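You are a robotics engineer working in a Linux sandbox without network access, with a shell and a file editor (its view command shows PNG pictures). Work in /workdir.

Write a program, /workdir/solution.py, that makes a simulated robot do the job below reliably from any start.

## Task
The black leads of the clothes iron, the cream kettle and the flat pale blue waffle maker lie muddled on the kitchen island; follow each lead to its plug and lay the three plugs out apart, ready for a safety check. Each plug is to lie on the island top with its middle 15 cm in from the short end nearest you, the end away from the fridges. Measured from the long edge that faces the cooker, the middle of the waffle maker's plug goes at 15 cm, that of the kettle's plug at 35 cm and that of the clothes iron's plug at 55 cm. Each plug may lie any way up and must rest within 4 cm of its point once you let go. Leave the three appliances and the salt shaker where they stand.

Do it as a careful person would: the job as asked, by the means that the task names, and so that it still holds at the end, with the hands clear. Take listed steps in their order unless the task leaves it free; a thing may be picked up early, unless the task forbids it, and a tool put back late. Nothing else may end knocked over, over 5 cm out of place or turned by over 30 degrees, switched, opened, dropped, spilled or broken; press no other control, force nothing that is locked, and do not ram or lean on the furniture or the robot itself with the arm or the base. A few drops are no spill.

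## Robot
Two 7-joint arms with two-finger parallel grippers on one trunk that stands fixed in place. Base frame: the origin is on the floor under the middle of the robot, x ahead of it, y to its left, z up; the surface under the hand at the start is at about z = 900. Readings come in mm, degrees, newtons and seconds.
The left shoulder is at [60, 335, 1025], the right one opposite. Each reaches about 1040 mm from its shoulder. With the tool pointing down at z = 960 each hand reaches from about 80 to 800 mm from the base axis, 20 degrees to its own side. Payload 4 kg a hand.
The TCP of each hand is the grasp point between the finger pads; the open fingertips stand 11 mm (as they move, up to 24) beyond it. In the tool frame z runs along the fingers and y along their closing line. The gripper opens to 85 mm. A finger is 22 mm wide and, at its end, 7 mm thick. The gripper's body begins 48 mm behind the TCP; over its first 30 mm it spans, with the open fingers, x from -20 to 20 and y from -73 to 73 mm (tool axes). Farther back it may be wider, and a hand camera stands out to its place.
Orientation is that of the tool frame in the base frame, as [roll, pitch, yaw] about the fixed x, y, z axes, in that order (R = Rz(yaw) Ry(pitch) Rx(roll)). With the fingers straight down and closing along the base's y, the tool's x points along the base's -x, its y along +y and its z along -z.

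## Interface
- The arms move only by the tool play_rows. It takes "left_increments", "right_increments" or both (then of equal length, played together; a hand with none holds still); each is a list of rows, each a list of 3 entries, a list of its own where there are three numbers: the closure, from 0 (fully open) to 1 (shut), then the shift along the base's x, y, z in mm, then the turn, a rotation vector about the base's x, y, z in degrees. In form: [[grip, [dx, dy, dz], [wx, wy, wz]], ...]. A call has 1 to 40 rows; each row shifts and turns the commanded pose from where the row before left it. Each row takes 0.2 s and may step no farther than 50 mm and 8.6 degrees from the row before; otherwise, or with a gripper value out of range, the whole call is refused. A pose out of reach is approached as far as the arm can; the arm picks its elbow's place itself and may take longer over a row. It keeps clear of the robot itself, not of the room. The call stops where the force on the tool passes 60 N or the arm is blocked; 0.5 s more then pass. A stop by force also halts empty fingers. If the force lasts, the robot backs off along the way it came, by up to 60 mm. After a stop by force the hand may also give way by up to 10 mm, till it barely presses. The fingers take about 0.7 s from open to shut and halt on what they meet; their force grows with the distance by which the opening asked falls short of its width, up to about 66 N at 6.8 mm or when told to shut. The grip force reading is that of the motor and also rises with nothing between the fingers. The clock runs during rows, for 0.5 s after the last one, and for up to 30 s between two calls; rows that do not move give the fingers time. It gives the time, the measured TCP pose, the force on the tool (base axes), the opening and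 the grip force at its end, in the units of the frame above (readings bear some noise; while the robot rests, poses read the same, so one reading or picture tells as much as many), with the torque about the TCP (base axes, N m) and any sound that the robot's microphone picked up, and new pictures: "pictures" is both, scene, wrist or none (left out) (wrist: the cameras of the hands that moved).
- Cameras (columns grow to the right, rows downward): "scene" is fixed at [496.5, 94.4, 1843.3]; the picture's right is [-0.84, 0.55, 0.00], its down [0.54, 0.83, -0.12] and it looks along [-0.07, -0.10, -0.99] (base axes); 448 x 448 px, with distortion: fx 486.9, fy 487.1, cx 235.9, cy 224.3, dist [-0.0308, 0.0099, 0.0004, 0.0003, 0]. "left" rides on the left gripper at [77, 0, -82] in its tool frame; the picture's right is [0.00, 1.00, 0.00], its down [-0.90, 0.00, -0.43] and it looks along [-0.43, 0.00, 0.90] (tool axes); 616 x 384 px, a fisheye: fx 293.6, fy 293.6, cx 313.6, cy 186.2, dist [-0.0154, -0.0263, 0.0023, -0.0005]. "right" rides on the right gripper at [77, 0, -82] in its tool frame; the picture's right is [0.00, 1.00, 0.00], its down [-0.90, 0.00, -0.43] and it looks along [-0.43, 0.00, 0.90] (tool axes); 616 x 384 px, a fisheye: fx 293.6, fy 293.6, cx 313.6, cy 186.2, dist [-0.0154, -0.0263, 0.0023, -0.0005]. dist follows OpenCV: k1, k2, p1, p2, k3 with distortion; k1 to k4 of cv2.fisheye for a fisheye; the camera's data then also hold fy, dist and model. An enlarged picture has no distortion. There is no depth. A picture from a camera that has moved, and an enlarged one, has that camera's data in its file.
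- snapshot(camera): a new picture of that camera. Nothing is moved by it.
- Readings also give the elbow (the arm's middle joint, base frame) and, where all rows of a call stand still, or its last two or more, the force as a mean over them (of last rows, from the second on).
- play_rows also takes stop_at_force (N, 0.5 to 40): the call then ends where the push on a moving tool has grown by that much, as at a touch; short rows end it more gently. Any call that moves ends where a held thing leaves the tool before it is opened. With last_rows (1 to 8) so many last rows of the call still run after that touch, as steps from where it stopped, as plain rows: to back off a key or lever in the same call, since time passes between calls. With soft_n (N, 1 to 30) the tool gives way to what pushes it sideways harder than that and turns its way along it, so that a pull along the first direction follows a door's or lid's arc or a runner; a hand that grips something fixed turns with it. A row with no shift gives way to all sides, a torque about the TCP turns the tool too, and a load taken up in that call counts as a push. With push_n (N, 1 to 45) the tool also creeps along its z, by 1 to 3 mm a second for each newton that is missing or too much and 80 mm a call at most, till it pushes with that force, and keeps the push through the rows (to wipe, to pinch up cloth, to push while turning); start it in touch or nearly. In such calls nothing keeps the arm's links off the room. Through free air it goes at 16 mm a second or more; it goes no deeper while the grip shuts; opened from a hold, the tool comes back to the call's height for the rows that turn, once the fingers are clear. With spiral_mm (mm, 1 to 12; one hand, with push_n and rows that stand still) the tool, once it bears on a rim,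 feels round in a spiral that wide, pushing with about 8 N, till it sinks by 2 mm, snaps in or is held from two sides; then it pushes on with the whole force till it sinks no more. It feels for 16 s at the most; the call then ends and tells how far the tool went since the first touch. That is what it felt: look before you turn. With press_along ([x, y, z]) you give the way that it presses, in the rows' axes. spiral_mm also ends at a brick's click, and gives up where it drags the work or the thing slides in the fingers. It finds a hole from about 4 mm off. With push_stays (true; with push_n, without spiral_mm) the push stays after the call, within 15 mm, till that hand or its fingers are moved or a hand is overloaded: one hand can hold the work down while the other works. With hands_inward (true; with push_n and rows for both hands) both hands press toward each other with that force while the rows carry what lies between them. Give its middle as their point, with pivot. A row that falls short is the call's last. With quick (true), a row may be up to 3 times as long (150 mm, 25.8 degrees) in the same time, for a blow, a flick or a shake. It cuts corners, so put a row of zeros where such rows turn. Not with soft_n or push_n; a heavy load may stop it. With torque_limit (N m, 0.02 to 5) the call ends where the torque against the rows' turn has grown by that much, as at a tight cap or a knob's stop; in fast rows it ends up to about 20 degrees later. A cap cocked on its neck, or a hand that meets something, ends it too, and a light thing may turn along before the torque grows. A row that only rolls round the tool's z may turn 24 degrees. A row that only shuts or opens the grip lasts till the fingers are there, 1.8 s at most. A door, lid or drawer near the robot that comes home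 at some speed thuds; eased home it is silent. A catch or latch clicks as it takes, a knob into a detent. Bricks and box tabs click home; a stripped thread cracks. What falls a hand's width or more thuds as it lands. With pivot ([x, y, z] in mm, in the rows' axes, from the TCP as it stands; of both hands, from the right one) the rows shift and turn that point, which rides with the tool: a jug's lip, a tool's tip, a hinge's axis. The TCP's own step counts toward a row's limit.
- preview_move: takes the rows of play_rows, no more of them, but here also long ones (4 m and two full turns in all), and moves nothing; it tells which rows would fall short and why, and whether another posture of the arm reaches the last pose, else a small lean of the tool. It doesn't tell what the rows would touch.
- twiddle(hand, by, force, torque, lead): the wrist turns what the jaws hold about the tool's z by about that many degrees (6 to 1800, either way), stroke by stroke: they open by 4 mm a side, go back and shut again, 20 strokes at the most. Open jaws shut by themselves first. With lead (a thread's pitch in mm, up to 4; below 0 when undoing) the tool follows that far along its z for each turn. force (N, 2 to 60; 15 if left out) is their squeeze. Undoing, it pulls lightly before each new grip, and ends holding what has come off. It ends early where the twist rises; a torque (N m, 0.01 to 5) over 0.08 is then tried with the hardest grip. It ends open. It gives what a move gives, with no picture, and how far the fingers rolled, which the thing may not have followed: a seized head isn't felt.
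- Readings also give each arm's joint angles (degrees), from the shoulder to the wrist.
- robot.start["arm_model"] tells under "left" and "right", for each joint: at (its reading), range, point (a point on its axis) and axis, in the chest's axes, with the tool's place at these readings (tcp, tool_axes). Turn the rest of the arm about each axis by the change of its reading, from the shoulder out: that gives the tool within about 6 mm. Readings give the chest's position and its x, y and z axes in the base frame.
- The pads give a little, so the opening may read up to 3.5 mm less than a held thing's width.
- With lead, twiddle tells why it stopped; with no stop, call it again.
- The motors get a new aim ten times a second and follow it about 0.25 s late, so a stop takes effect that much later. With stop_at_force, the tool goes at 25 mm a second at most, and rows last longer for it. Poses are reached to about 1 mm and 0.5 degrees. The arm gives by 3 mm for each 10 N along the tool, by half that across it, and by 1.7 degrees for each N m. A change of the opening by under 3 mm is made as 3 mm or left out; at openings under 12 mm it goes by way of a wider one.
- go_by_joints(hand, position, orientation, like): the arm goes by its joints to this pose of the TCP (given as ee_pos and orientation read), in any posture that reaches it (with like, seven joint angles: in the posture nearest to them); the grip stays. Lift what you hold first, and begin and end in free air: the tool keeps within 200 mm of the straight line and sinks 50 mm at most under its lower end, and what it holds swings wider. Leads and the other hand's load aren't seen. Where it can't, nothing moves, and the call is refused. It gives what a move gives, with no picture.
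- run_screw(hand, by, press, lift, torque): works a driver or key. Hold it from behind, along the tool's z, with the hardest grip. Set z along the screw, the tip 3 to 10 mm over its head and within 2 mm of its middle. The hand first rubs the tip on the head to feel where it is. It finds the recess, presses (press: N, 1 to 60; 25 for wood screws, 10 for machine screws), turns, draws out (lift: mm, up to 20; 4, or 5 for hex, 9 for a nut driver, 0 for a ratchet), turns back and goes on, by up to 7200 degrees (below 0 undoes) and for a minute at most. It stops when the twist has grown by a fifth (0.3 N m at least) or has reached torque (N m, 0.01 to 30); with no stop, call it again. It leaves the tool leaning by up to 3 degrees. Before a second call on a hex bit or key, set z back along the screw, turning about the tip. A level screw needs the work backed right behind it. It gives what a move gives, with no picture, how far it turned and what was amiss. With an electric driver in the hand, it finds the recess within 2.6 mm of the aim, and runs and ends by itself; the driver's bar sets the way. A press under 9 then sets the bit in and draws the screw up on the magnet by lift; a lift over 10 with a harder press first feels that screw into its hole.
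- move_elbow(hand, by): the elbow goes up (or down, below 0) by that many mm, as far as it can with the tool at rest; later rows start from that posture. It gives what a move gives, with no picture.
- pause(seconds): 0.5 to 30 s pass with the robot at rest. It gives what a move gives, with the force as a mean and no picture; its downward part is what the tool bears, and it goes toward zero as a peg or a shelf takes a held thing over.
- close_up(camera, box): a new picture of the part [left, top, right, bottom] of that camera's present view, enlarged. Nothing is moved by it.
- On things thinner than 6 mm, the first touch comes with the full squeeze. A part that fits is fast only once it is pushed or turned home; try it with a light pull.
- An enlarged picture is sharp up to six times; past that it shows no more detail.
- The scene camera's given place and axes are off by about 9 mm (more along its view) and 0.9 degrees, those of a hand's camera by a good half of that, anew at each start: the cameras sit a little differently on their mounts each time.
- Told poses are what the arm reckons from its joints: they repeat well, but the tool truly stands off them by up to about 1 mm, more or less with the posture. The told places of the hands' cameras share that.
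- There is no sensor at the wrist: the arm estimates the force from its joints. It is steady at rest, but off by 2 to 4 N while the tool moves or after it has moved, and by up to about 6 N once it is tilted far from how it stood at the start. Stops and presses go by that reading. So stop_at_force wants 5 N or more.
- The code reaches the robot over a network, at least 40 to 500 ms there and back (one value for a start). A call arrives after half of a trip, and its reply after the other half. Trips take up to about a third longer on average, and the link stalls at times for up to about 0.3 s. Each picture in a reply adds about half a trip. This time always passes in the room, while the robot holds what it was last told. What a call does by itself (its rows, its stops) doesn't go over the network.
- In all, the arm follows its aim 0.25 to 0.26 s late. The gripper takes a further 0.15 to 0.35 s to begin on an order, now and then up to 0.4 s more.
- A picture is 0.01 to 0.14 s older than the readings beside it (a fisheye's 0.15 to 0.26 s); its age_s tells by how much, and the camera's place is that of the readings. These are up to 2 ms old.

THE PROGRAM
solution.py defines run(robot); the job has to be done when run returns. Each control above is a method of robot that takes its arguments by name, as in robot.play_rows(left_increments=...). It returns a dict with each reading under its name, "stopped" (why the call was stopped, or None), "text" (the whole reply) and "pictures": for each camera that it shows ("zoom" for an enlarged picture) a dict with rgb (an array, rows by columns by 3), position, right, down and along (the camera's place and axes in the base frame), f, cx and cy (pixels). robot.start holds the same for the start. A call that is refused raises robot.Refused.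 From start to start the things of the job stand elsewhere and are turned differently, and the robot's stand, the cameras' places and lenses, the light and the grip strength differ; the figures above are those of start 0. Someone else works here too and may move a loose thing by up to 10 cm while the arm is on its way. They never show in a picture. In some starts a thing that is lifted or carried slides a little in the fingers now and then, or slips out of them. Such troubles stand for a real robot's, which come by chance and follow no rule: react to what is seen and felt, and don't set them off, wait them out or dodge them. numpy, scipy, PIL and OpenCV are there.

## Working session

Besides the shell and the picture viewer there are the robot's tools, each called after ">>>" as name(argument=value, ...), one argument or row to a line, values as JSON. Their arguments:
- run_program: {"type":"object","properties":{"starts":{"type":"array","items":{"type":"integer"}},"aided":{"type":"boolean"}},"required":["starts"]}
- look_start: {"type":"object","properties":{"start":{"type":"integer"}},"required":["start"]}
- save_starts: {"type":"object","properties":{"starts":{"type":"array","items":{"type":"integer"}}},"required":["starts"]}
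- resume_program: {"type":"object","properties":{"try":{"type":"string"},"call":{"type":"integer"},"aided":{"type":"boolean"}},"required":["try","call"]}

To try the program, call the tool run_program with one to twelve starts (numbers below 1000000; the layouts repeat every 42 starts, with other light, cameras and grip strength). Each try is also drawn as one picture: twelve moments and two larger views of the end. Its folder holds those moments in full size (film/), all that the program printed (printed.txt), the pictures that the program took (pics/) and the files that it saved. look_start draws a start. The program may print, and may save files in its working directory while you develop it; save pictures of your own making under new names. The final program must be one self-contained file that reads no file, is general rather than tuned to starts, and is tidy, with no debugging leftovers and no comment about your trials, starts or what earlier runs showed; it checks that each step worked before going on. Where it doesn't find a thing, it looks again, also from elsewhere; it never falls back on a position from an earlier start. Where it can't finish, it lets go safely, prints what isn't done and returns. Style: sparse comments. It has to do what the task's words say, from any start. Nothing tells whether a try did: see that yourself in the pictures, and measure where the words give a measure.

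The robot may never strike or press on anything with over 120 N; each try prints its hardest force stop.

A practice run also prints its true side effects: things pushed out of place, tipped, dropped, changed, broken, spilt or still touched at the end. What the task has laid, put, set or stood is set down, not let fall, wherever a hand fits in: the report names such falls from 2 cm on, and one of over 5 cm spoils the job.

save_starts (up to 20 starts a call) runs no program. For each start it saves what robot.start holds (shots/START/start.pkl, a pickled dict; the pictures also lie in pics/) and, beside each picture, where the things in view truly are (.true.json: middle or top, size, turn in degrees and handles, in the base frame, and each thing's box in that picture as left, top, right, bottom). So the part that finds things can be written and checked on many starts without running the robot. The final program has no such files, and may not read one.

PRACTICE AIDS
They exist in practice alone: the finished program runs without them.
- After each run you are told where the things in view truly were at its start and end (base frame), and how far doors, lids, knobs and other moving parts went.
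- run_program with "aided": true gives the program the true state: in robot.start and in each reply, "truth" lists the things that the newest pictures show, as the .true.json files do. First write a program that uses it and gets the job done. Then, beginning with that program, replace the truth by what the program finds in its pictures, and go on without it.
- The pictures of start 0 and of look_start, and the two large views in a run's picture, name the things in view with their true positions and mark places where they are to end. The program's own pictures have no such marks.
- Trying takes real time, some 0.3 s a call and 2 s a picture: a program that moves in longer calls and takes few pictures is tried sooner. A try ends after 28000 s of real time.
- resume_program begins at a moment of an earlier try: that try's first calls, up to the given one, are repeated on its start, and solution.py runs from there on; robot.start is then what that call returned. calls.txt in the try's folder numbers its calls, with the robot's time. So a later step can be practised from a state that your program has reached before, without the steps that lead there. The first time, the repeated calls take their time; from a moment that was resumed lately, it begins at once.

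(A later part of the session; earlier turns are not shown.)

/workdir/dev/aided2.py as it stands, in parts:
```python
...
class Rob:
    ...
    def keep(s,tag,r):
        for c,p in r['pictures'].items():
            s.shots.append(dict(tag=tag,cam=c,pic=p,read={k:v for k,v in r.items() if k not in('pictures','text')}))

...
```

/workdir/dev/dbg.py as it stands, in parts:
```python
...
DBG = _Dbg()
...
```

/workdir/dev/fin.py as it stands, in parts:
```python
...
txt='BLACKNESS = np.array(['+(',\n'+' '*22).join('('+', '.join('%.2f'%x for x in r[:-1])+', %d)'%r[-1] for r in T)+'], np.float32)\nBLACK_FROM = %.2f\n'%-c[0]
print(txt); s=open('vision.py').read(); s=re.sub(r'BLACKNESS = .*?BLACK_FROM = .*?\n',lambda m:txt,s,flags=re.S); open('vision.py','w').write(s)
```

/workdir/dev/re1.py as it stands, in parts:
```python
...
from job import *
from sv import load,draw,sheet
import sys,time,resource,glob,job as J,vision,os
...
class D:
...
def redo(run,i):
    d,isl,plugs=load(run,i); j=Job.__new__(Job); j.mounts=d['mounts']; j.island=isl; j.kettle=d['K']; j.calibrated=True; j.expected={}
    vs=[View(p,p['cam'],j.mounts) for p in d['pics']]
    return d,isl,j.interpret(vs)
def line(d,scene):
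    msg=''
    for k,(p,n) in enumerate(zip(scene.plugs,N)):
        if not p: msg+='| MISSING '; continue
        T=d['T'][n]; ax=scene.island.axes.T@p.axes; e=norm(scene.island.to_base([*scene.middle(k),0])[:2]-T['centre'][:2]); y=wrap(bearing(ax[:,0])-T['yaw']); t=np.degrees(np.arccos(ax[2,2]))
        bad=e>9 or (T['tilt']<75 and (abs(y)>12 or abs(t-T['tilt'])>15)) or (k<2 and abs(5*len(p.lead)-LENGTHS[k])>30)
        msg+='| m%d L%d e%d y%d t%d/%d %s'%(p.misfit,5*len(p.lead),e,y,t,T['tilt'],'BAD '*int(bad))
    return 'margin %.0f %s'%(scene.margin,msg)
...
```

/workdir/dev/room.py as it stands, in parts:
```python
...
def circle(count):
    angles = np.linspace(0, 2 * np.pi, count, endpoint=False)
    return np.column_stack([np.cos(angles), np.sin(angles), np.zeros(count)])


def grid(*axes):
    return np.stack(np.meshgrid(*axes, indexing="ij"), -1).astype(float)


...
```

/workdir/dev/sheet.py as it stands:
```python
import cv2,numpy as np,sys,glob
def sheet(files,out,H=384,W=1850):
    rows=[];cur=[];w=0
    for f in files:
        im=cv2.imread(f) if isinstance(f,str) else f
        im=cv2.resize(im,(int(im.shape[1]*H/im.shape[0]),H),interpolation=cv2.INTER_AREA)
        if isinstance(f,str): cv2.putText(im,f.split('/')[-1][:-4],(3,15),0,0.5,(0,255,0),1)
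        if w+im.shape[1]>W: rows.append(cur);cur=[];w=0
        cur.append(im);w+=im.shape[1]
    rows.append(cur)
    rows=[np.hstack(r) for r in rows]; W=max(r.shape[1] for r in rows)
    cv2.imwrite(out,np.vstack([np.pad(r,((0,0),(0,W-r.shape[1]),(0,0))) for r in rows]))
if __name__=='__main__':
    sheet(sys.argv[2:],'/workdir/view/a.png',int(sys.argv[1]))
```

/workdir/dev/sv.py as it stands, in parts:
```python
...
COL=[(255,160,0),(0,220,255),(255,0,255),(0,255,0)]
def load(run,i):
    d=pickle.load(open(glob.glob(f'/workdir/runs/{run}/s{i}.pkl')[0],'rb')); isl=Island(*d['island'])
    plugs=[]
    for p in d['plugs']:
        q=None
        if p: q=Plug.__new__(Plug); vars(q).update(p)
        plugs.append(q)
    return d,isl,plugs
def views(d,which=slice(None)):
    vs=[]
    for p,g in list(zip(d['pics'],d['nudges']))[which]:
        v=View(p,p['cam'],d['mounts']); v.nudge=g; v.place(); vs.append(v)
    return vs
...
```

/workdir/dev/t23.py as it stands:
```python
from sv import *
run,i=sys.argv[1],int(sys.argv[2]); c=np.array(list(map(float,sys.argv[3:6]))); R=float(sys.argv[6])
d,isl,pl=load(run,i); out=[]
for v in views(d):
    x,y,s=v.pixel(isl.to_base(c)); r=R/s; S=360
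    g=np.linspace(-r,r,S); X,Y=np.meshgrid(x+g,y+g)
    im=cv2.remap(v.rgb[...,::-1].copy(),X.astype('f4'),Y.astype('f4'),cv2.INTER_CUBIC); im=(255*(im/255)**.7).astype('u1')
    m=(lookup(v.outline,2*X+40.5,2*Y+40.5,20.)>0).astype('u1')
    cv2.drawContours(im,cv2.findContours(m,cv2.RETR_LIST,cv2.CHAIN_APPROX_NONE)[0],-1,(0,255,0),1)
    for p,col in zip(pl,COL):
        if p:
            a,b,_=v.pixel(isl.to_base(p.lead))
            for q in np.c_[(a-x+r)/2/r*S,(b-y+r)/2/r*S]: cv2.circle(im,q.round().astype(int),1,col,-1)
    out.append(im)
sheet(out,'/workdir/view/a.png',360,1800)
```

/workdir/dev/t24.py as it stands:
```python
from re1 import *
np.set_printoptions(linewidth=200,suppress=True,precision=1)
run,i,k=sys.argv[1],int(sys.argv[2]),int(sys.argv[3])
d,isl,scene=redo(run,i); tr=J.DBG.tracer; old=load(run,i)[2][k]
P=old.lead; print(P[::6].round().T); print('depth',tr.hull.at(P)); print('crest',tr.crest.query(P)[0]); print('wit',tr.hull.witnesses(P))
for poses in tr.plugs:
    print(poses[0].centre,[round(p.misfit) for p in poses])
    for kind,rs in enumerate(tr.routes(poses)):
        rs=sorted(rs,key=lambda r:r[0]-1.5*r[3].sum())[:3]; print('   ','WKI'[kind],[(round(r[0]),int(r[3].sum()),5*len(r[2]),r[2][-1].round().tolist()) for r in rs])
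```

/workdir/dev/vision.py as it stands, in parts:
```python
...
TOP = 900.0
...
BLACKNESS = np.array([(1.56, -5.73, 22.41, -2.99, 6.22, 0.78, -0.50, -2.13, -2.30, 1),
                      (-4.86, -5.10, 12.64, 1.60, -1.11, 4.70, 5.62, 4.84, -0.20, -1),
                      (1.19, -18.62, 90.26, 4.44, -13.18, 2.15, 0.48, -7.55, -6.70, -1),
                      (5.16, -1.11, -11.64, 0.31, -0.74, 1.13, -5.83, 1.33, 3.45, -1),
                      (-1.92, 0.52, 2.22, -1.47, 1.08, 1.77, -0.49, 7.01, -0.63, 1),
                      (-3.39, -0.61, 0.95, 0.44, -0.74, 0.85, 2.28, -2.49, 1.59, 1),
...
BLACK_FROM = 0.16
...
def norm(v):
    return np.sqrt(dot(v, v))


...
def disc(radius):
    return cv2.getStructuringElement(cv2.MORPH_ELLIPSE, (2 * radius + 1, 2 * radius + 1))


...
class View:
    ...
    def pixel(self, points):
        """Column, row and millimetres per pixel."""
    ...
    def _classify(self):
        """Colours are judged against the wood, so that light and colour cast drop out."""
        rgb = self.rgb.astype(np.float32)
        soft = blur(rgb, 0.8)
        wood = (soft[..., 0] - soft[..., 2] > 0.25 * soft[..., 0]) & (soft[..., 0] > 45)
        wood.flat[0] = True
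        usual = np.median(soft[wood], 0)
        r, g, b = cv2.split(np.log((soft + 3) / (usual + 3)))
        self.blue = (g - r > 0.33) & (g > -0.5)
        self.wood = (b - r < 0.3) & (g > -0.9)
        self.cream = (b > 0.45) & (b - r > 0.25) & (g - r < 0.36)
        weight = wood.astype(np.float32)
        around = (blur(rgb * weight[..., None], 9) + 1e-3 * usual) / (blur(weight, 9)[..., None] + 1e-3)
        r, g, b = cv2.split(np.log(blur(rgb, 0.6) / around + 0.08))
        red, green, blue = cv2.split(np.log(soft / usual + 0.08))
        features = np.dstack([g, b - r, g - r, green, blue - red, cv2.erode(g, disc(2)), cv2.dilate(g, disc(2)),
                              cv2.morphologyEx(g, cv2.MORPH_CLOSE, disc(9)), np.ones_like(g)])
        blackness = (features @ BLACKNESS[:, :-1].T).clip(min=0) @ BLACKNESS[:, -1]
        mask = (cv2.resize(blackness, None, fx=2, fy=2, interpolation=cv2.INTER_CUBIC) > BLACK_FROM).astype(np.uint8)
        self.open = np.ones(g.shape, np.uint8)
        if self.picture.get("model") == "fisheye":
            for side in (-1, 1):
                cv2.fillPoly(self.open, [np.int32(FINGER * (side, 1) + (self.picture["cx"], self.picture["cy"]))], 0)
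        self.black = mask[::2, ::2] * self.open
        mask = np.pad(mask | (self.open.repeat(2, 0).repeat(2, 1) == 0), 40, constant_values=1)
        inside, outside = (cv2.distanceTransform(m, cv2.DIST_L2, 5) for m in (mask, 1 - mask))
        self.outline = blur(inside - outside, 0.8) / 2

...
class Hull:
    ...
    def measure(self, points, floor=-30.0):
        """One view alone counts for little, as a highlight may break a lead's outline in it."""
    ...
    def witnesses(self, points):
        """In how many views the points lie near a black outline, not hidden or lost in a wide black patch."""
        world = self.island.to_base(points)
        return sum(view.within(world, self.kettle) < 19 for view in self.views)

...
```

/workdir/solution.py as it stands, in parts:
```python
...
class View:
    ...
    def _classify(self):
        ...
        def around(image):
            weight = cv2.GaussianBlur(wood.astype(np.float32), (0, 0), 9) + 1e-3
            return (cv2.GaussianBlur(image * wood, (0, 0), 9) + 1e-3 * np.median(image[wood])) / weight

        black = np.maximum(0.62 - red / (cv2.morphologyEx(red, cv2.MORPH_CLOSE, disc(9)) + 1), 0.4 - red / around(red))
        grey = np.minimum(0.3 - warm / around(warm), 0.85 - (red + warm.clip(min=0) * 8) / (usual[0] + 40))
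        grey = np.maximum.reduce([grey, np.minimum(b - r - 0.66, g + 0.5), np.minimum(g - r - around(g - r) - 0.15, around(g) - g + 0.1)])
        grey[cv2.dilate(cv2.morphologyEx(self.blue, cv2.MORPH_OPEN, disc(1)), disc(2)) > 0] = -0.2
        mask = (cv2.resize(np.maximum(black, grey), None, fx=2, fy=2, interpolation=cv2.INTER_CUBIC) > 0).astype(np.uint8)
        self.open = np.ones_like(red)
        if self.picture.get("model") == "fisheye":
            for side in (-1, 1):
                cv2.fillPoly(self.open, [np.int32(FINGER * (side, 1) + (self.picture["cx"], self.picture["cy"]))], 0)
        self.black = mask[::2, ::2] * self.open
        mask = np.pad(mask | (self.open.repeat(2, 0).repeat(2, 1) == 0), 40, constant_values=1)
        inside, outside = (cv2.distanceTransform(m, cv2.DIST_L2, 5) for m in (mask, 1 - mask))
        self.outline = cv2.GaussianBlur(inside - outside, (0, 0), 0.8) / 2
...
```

```bash
cd /workdir/dev; export OMP_NUM_THREADS=1 OPENBLAS_NUM_THREADS=1; python - <<'E'
s=open('vision.py').read()
old=s[s.index("        features = np.dstack"):s.index("        mask = (cv2.resize(blackness")]
new='''        behind = cv2.morphologyEx(g, cv2.MORPH_CLOSE, disc(9))
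        features = np.dstack([g, b - r, g - r, green, blue - red, cv2.erode(g, disc(2)), cv2.dilate(g, disc(2)), behind, np.ones_like(g)])
        blackness = (features @ BLACKNESS[:, :-1].T).clip(min=0) @ BLACKNESS[:, -1] - BLACK_FROM
        blackness = np.maximum(blackness, 10 * np.minimum(behind - g - 0.4, behind - 0.2))
'''
s=s.replace(old,new).replace("interpolation=cv2.INTER_CUBIC) > BLACK_FROM)","interpolation=cv2.INTER_CUBIC) > 0)")
open('vision.py','w').write(s)
s=open('t24.py').read().replace("P=old.lead;","P=old.lead if old else np.zeros((1,3));"); open('t24.py','w').write(s)
E
(python t24.py 010_start11 0 0 | head -14; python t24.py 010_start2 0 2) > /tmp/r1.txt & (python t24.py 009_start23 1 0; python t24.py 010_start10 0 1) > /tmp/r2.txt; wait; cat /tmp/r1.txt /tmp/r2.txt;  python t23.py 009_start23 1 330 220 50 110; cp ../view/a.png ../view/b.png; python t23.py 010_start10 0 320 400 30 100
```

```text
[[274. 299. 306. 299. 288. 282. 276. 278. 296. 317. 332. 344. 350. 358. 381.]
 [303. 290. 273. 260. 247. 223. 197. 168. 146. 144. 155. 173. 195. 212. 216.]
 [ 31.  39.  61.  87. 111. 128. 142. 141. 131. 111.  88.  68.  48.  25.   8.]]
depth [2.9 1.8 1.8 2.  2.1 2.4 2.5 2.2 2.  2.2 2.6 2.4 1.9 2.1 2.  2.5 2.1 2.  2.  1.9 1.8 1.8 1.8 1.6 1.7 1.9 2.2 2.2 2.  2.2 2.6 2.3 2.7 2.2 2.7 2.3 2.7 1.9 2.1 2.6 2.5 2.3 2.3 2.5 2.1 2.2 2.  2.3 2.1
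 2.  2.4 2.5 2.3 2.1 1.8 1.5 1.5 1.9 2.2 2.4 2.5 2.5 2.3 2.2 2.2 2.2 2.5 2.2 2.1 2.3 2.  1.7 2.  2.3 2.3 2.9 2.5 2.3 2.5 2.2 2.3 2.2 2.5 2.6 1.3]
crest [4.2 3.1 2.1 1.7 1.4 1.2 1.  1.2 1.1 0.7 0.6 0.9 1.3 0.9 1.  0.  0.6 1.1 1.2 0.8 0.5 0.5 0.6 0.8 1.  1.2 0.7 1.  1.2 0.9 0.9 1.7 1.  1.4 0.2 1.3 0.8 1.7 0.8 0.8 1.  1.2 0.7 0.7 1.2 1.9 1.4 0.8 0.8
 1.4 1.4 0.8 0.4 0.9 1.5 1.5 1.9 1.8 2.1 0.9 0.8 0.8 1.4 1.4 1.6 1.  0.8 1.1 1.4 0.4 1.3 2.2 0.9 0.7 1.2 0.6 1.3 2.  1.  0.8 0.9 0.9 1.4 2.9 7.9]
wit [10 10 10 10 10 10 10 10 10 10 10 10  9  9  9  9  9  9  9  9  9  9  9  9  9  9  9  9  9  9  9  9  9  9  8  8  7  7  7  7  7  7  7  7  7  7  7  7  7  7  7  7  7  7  7  7  7  7  7  7  7  7  7  7  8  8
  8  8  8  8  8  8  9  9  9  9  9  9  9  9  9 10 10 10 10]
[218.3 428.8  29.5] [0]
    W [(82, 77, 605, [379.0, 216.0, 8.0]), (59, 32, 470, [412.0, 238.0, 20.0]), (168, 61, 935, [420.0, 234.0, 36.0])]
    K [(26, 32, 320, [327.0, 340.0, 3.0]), (28, 30, 315, [331.0, 330.0, 14.0]), (53, 23, 290, [330.0, 345.0, 13.0])]
    I [(97, 120, 1250, [-0.0, 333.0, 5.0]), (43, 32, 500, [442.0, 231.0, 46.0]), (103, 61, 960, [447.0, 232.0, 26.0])]
[259.  515.1  31.8] [0, 6, 15]
[[0.]
 [0.]
 [0.]]
depth [-4.]
crest [143.7]
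wit [5]
[239.7 423.6  28.2] [0]
    W [(46, 43, 465, [408.0, 235.0, 39.0]), (52, 43, 460, [402.0, 235.0, 36.0]), (110, 0, 10, [400.0, 220.0, 5.0])]
    K [(13, 43, 320, [328.0, 340.0, 7.0]), (110, 0, 10, [330.0, 335.0, 5.0])]
    I [(32, 43, 495, [442.0, 231.0, 46.0]), (57, 43, 485, [440.0, 251.0, 26.0]), (110, 0, 10, [0.0, 400.0, 5.0])]
[226.2 514.8  29.1] [1]
    W [(110, 0, 10, [405.0, 225.0, 5.0])]
    K [(110, 0, 10, [330.0, 335.0, 5.0])]
    I [(10, 28, 195, [138.0, 700.0, 6.0]), (32, 25, 185, [157.0, 700.0, 9.0]), (110, 0, 10, [0.0, 547.0, 5.0])]
[288.8 244.5  28.4] [1, 17]
    W [(18, 56, 430, [387.0, 210.0, 6.0]), (110, 0, 10, [395.0, 210.0, 5.0])]
    K [(110, 0, 10, [330.0, 335.0, 5.0])]
    I [(110, 0, 10, [0.0, 238.0, 5.0])]
[[311. 338. 365.]
 [207. 207. 215.]
 [ 25.  14.   4.]]
depth [3.2 2.6 1.7 2.2 2.3 2.8 2.4 2.3 2.5 2.4 2.4 2.5 2.1 2.1 1.7 2.1 1.8 1.6]
crest [ 3.7  1.9  2.3  1.5  1.5  0.8  1.1  1.5  0.4  1.   1.4  0.6  1.7  1.3  1.4  5.4 10.1 14.8]
wit [10 10 10 10 10 10 10 10 10 10 10 10 10 10 10  9  9  8]
[201.8 436.8  29.2] [0]
    W [(154, 106, 1295, [449.0, 232.0, 38.0]), (158, 106, 1260, [411.0, 235.0, 29.0]), (110, 0, 10, [395.0, 215.0, 5.0])]
    K [(165, 106, 1155, [340.0, 318.0, 10.0]), (72, 31, 405, [448.0, 402.0, 20.0]), (110, 0, 10, [331.0, 332.0, 5.0])]
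    I [(42, 106, 910, [445.0, 472.0, 18.0]), (16, 88, 745, [-0.0, 522.0, 4.0]), (39, 103, 875, [442.0, 487.0, 15.0])]
[281.3 192.4  28.8] [0]
    W [(63, 11, 80, [380.0, 214.0, 6.0]), (64, 11, 165, [446.0, 231.0, 36.0]), (72, 12, 135, [407.0, 231.0, 49.0])]
    K [(53, 13, 300, [402.0, 403.0, 18.0]), (52, 12, 345, [440.0, 416.0, 15.0]), (77, 11, 95, [381.0, 253.0, 17.0])]
    I [(48, 76, 925, [-3.0, 683.0, 2.0]), (67, 81, 980, [-1.0, 519.0, 4.0]), (65, 79, 1070, [-0.0, 520.0, 1.0])]
[151.9 365.6  26.7] [1]
    W [(62, 40, 465, [414.0, 233.0, 32.0]), (111, 0, 10, [390.0, 210.0, 5.0])]
    K [(23, 40, 325, [331.0, 335.0, 9.0]), (72, 26, 275, [334.0, 338.0, 7.0]), (72, 26, 270, [329.0, 337.0, 6.0])]
    I [(46, 40, 520, [450.0, 435.0, 55.0]), (68, 40, 480, [442.0, 420.0, 4.0]), (111, 0, 10, [0.0, 395.0, 5.0])]
[[0.]
 [0.]
 [0.]]
depth [-4.]
crest [126.2]
wit [5]
[198.6 438.1  29.5] [0]
    W [(110, 0, 10, [390.0, 210.0, 5.0])]
    K [(110, 0, 10, [331.0, 334.0, 5.0])]
    I [(3, 29, 240, [-1.0, 283.0, 6.0]), (110, 0, 10, [0.0, 410.0, 5.0])]
[296.5 201.   32. ] [0, 14]
    W [(12, 56, 425, [383.0, 215.0, 6.0]), (110, 0, 10, [390.0, 205.0, 5.0])]
    K [(110, 0, 10, [331.0, 334.0, 5.0])]
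    I [(110, 0, 10, [0.0, 168.0, 5.0])]
[295.4 398.5  30.5] [0, 19]
    W [(55, 41, 465, [410.0, 233.0, 26.0]), (75, 4, 215, [410.0, 232.0, 24.0]), (77, 4, 210, [404.0, 235.0, 31.0])]
    K [(24, 41, 320, [329.0, 336.0, 6.0]), (69, 4, 260, [450.0, 255.0, 4.0]), (78, 2, 30, [350.0, 394.0, 15.0])]
    I [(55, 42, 570, [442.0, 465.0, 113.0]), (15, 3, 145, [454.0, 436.0, 47.0]), (38, 3, 130, [444.0, 423.0, 29.0])]
```

View /workdir/view/a.png

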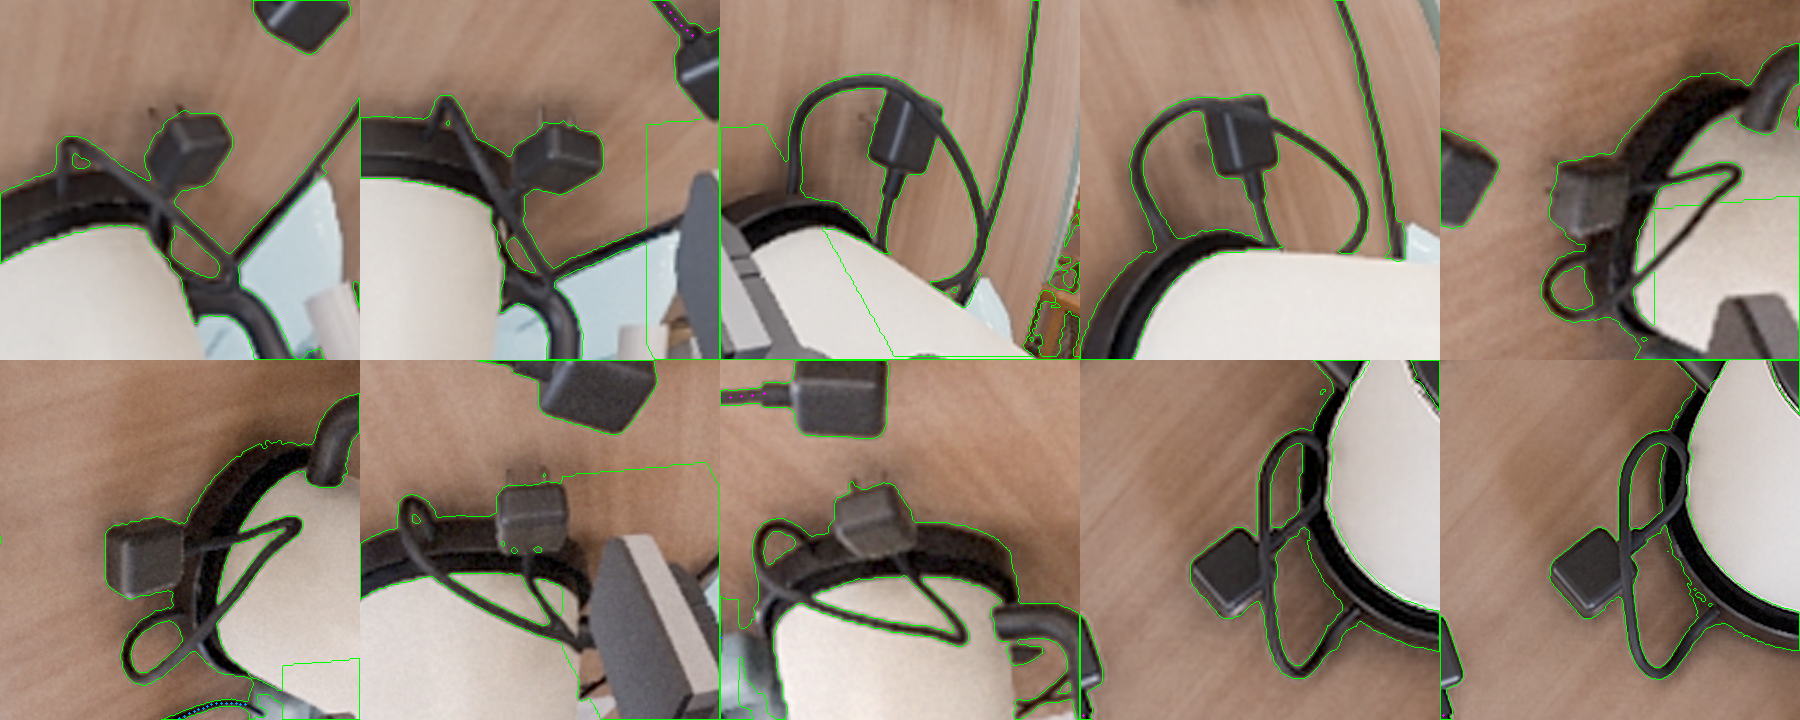

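View /workdir/view/b.png

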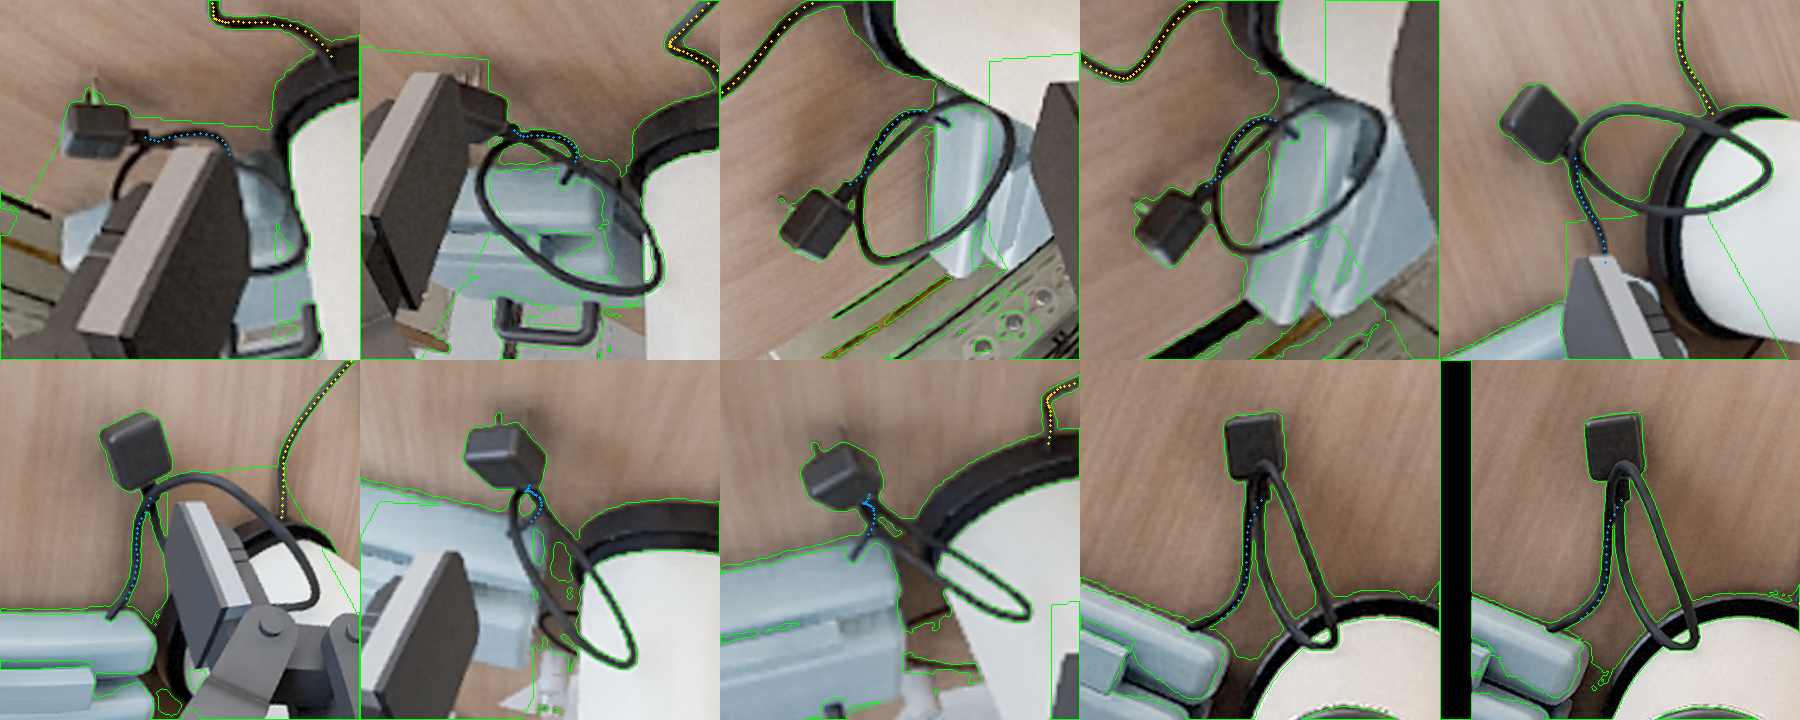

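```bash
cd /workdir/dev; export OMP_NUM_THREADS=1 OPENBLAS_NUM_THREADS=1; cat > t25.py <<'E'
from re1 import *
run,i=sys.argv[1],int(sys.argv[2]); c=np.array(list(map(float,sys.argv[3:5]))); R=float(sys.argv[5])
d,isl,scene=redo(run,i); tr=J.DBG.tracer; h=tr.hull
print(line(d,scene))
G=grid(np.arange(c[0]-R,c[0]+R,2),np.arange(c[1]-R,c[1]+R,2),np.arange(-4,200,2)); D=h.measure(G); K=tr.kettle
D[(norm(G[...,:2]-K)<72)|(G[...,0]>400)]=-9; W=h.witnesses(G)
out=[]
for ax in (2,1,0):
    im=np.dstack([(D>1).any(ax)*90,((D>1)&(W>=4)).any(ax)*120,(D>5).any(ax)*200]).astype('u1'); im=cv2.resize(im,None,fx=5,fy=5,interpolation=0); keep=[a for a in range(3) if a!=ax]
    px=lambda P:np.int32(((P-G[0,0,0])[:,keep[::-1]]+1)*2.5)
    for q in px(tr.marks): cv2.circle(im,q,2,(0,0,255),-1)
    for p,col in zip(scene.plugs,COL):
        if p: cv2.polylines(im,[px(p.lead)],False,col,1)
    out.append(im)
sheet(out,'/workdir/view/a.png',500,1900)
E
python t25.py 009_start23 1 330 230 100
```

```text
margin 25 | m0 L80 e3 y0 t13/8 BAD | m1 L325 e2 y-1 t44/46 | m0 L745 e2 y3 t0/1 Traceback (most recent call last):
  File "/workdir/dev/t25.py", line 12, in <module>
    for p,col in zip(scene.plugs,COL):
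                                 ^^^
NameError: name 'COL' is not defined
```

View /workdir/view/a.png

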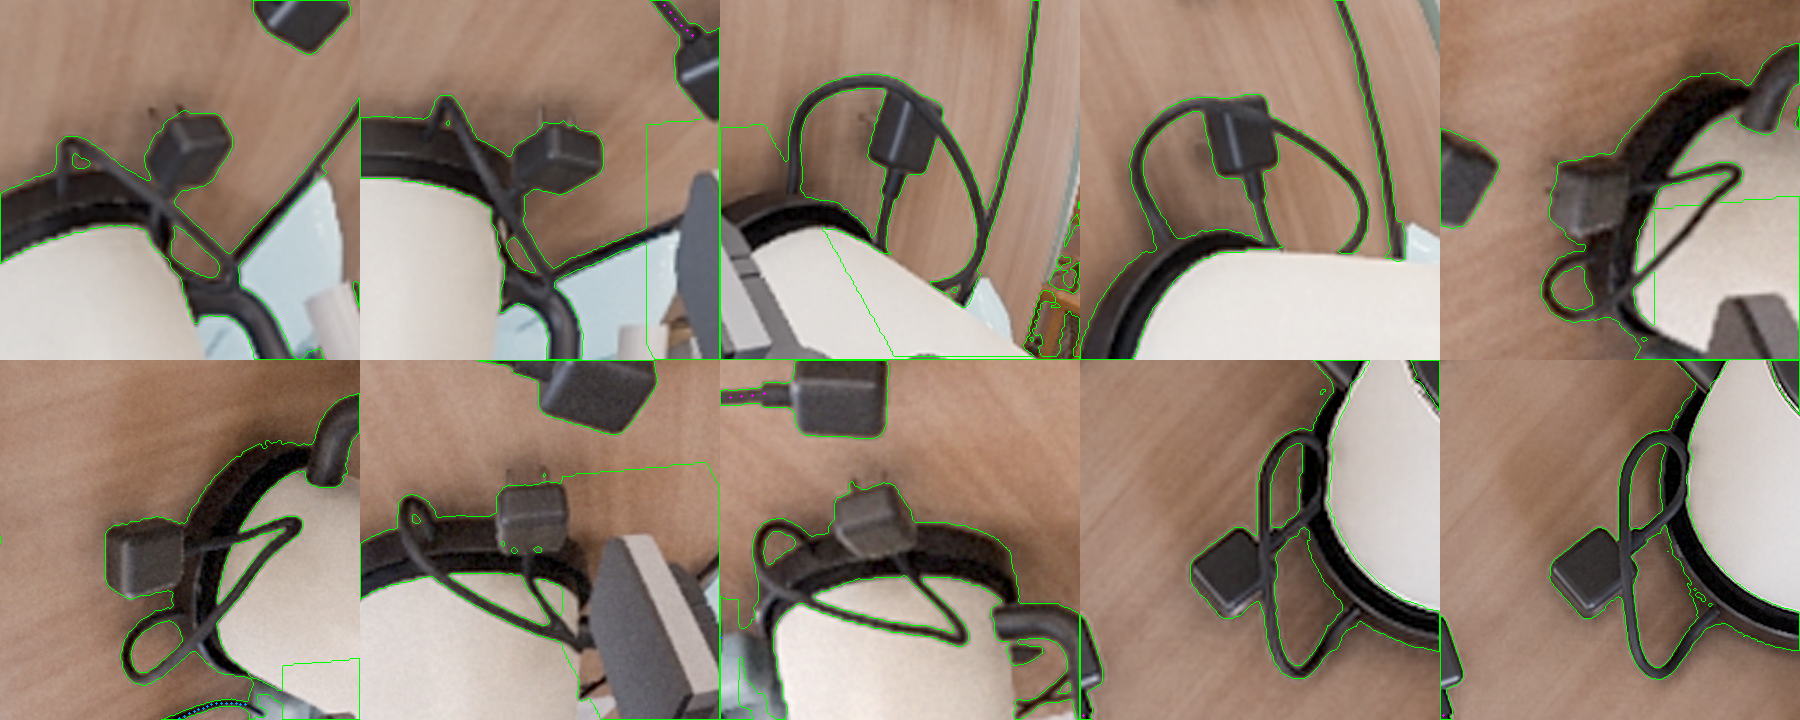

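```bash
cd /workdir/dev; export OMP_NUM_THREADS=1 OPENBLAS_NUM_THREADS=1; sed -i 's/from sv import load,draw,sheet/from sv import load,draw,sheet,COL/' re1.py; python t25.py 009_start23 1 330 230 100
```

```text
margin 25 | m0 L80 e3 y0 t13/8 BAD | m1 L325 e2 y-1 t44/46 | m0 L745 e2 y3 t0/1 
```

View /workdir/view/a.png

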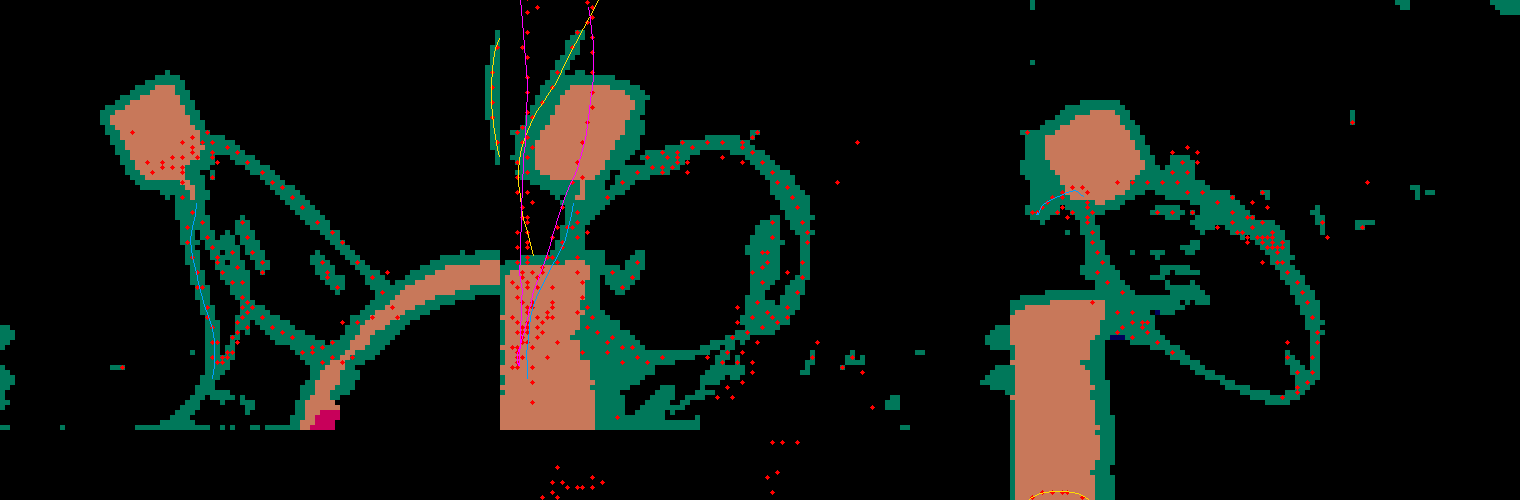

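```bash
cd /workdir/dev; export OMP_NUM_THREADS=1 OPENBLAS_NUM_THREADS=1; cat > t26.py <<'E'
from sv import *
d,isl,pl=load('010_start9',0); out=[]
print({k:v for k,v in d['T'].items() if 'kettle' in k and 'cord' not in k and 'plug' not in k}); print(d['T'].keys())
for v in views(d)[:8:2]+views(d)[7:9]:
    im=cv2.resize(v.rgb[...,::-1].copy(),None,fx=2,fy=2)
    for z in range(30,250,30):
        x,y,_=v.pixel(circle(60)*(78-.1*(z-30))+(*d['K'],TOP+z)); cv2.polylines(im,[np.int32(np.c_[x,y]*2+.5)],True,(0,0,255),1)
    x,y,_=v.pixel(np.array([*d['K'],TOP+100])); x=int(np.clip(2*x,250,im.shape[1]-250)); y=int(np.clip(2*y,250,im.shape[0]-250))
    out.append(im[y-250:y+250,x-250:x+250])
sheet(out,'/workdir/view/a.png',500,1600)
E
python t26.py
```

```text
{'kettle lid': {'name': 'kettle lid', 'centre': [766.0, -153.0, 1115.0], 'handles': [[755.0, -165.0, 1138.0]], 'moves': 'turns', 'axis': [-0.71, 0.71, 0.0], 'pivot': [807.0, -112.0, 1115.0], 'now': -0.0, 'shut_open': [0.0, 82.0]}, 'kettle': {'name': 'kettle', 'centre': [786.0, -133.0, 1014.0], 'size': [219.0, 156.0, 196.0], 'yaw': 45.0, 'tilt': 0, 'foot_top_z': [916.0, 1112.0], 'handles': [[852.0, -67.0, 1029.0]]}, 'kettle base': {'name': 'kettle base', 'centre': [764.0, -156.0, 911.0], 'size': [179.0, 179.0, 23.0], 'yaw': 45.0, 'tilt': 0, 'foot_top_z': [900.0, 923.0]}, 'kettle switch': {'name': 'kettle switch', 'centre': [871.0, -185.0, 938.0], 'handles': [[876.0, -186.0, 942.0]], 'moves': 'turns', 'axis': [0.26, 0.97, 0.0], 'pivot': [833.0, -174.0, 938.0], 'now': 0.0, 'shut_open': [0.0, 14.0]}}
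dict_keys(['waffle iron plug', 'island top', 'kettle base plug', 'iron plug', 'waffle iron cord', 'waffle iron lid', 'kettle lid', 'kettle base cord', 'waffle iron', 'kettle', 'kettle base', 'waffle iron dial', 'iron cord', 'kettle switch', 'right stool seat', 'iron heat dial', 'iron'])
```

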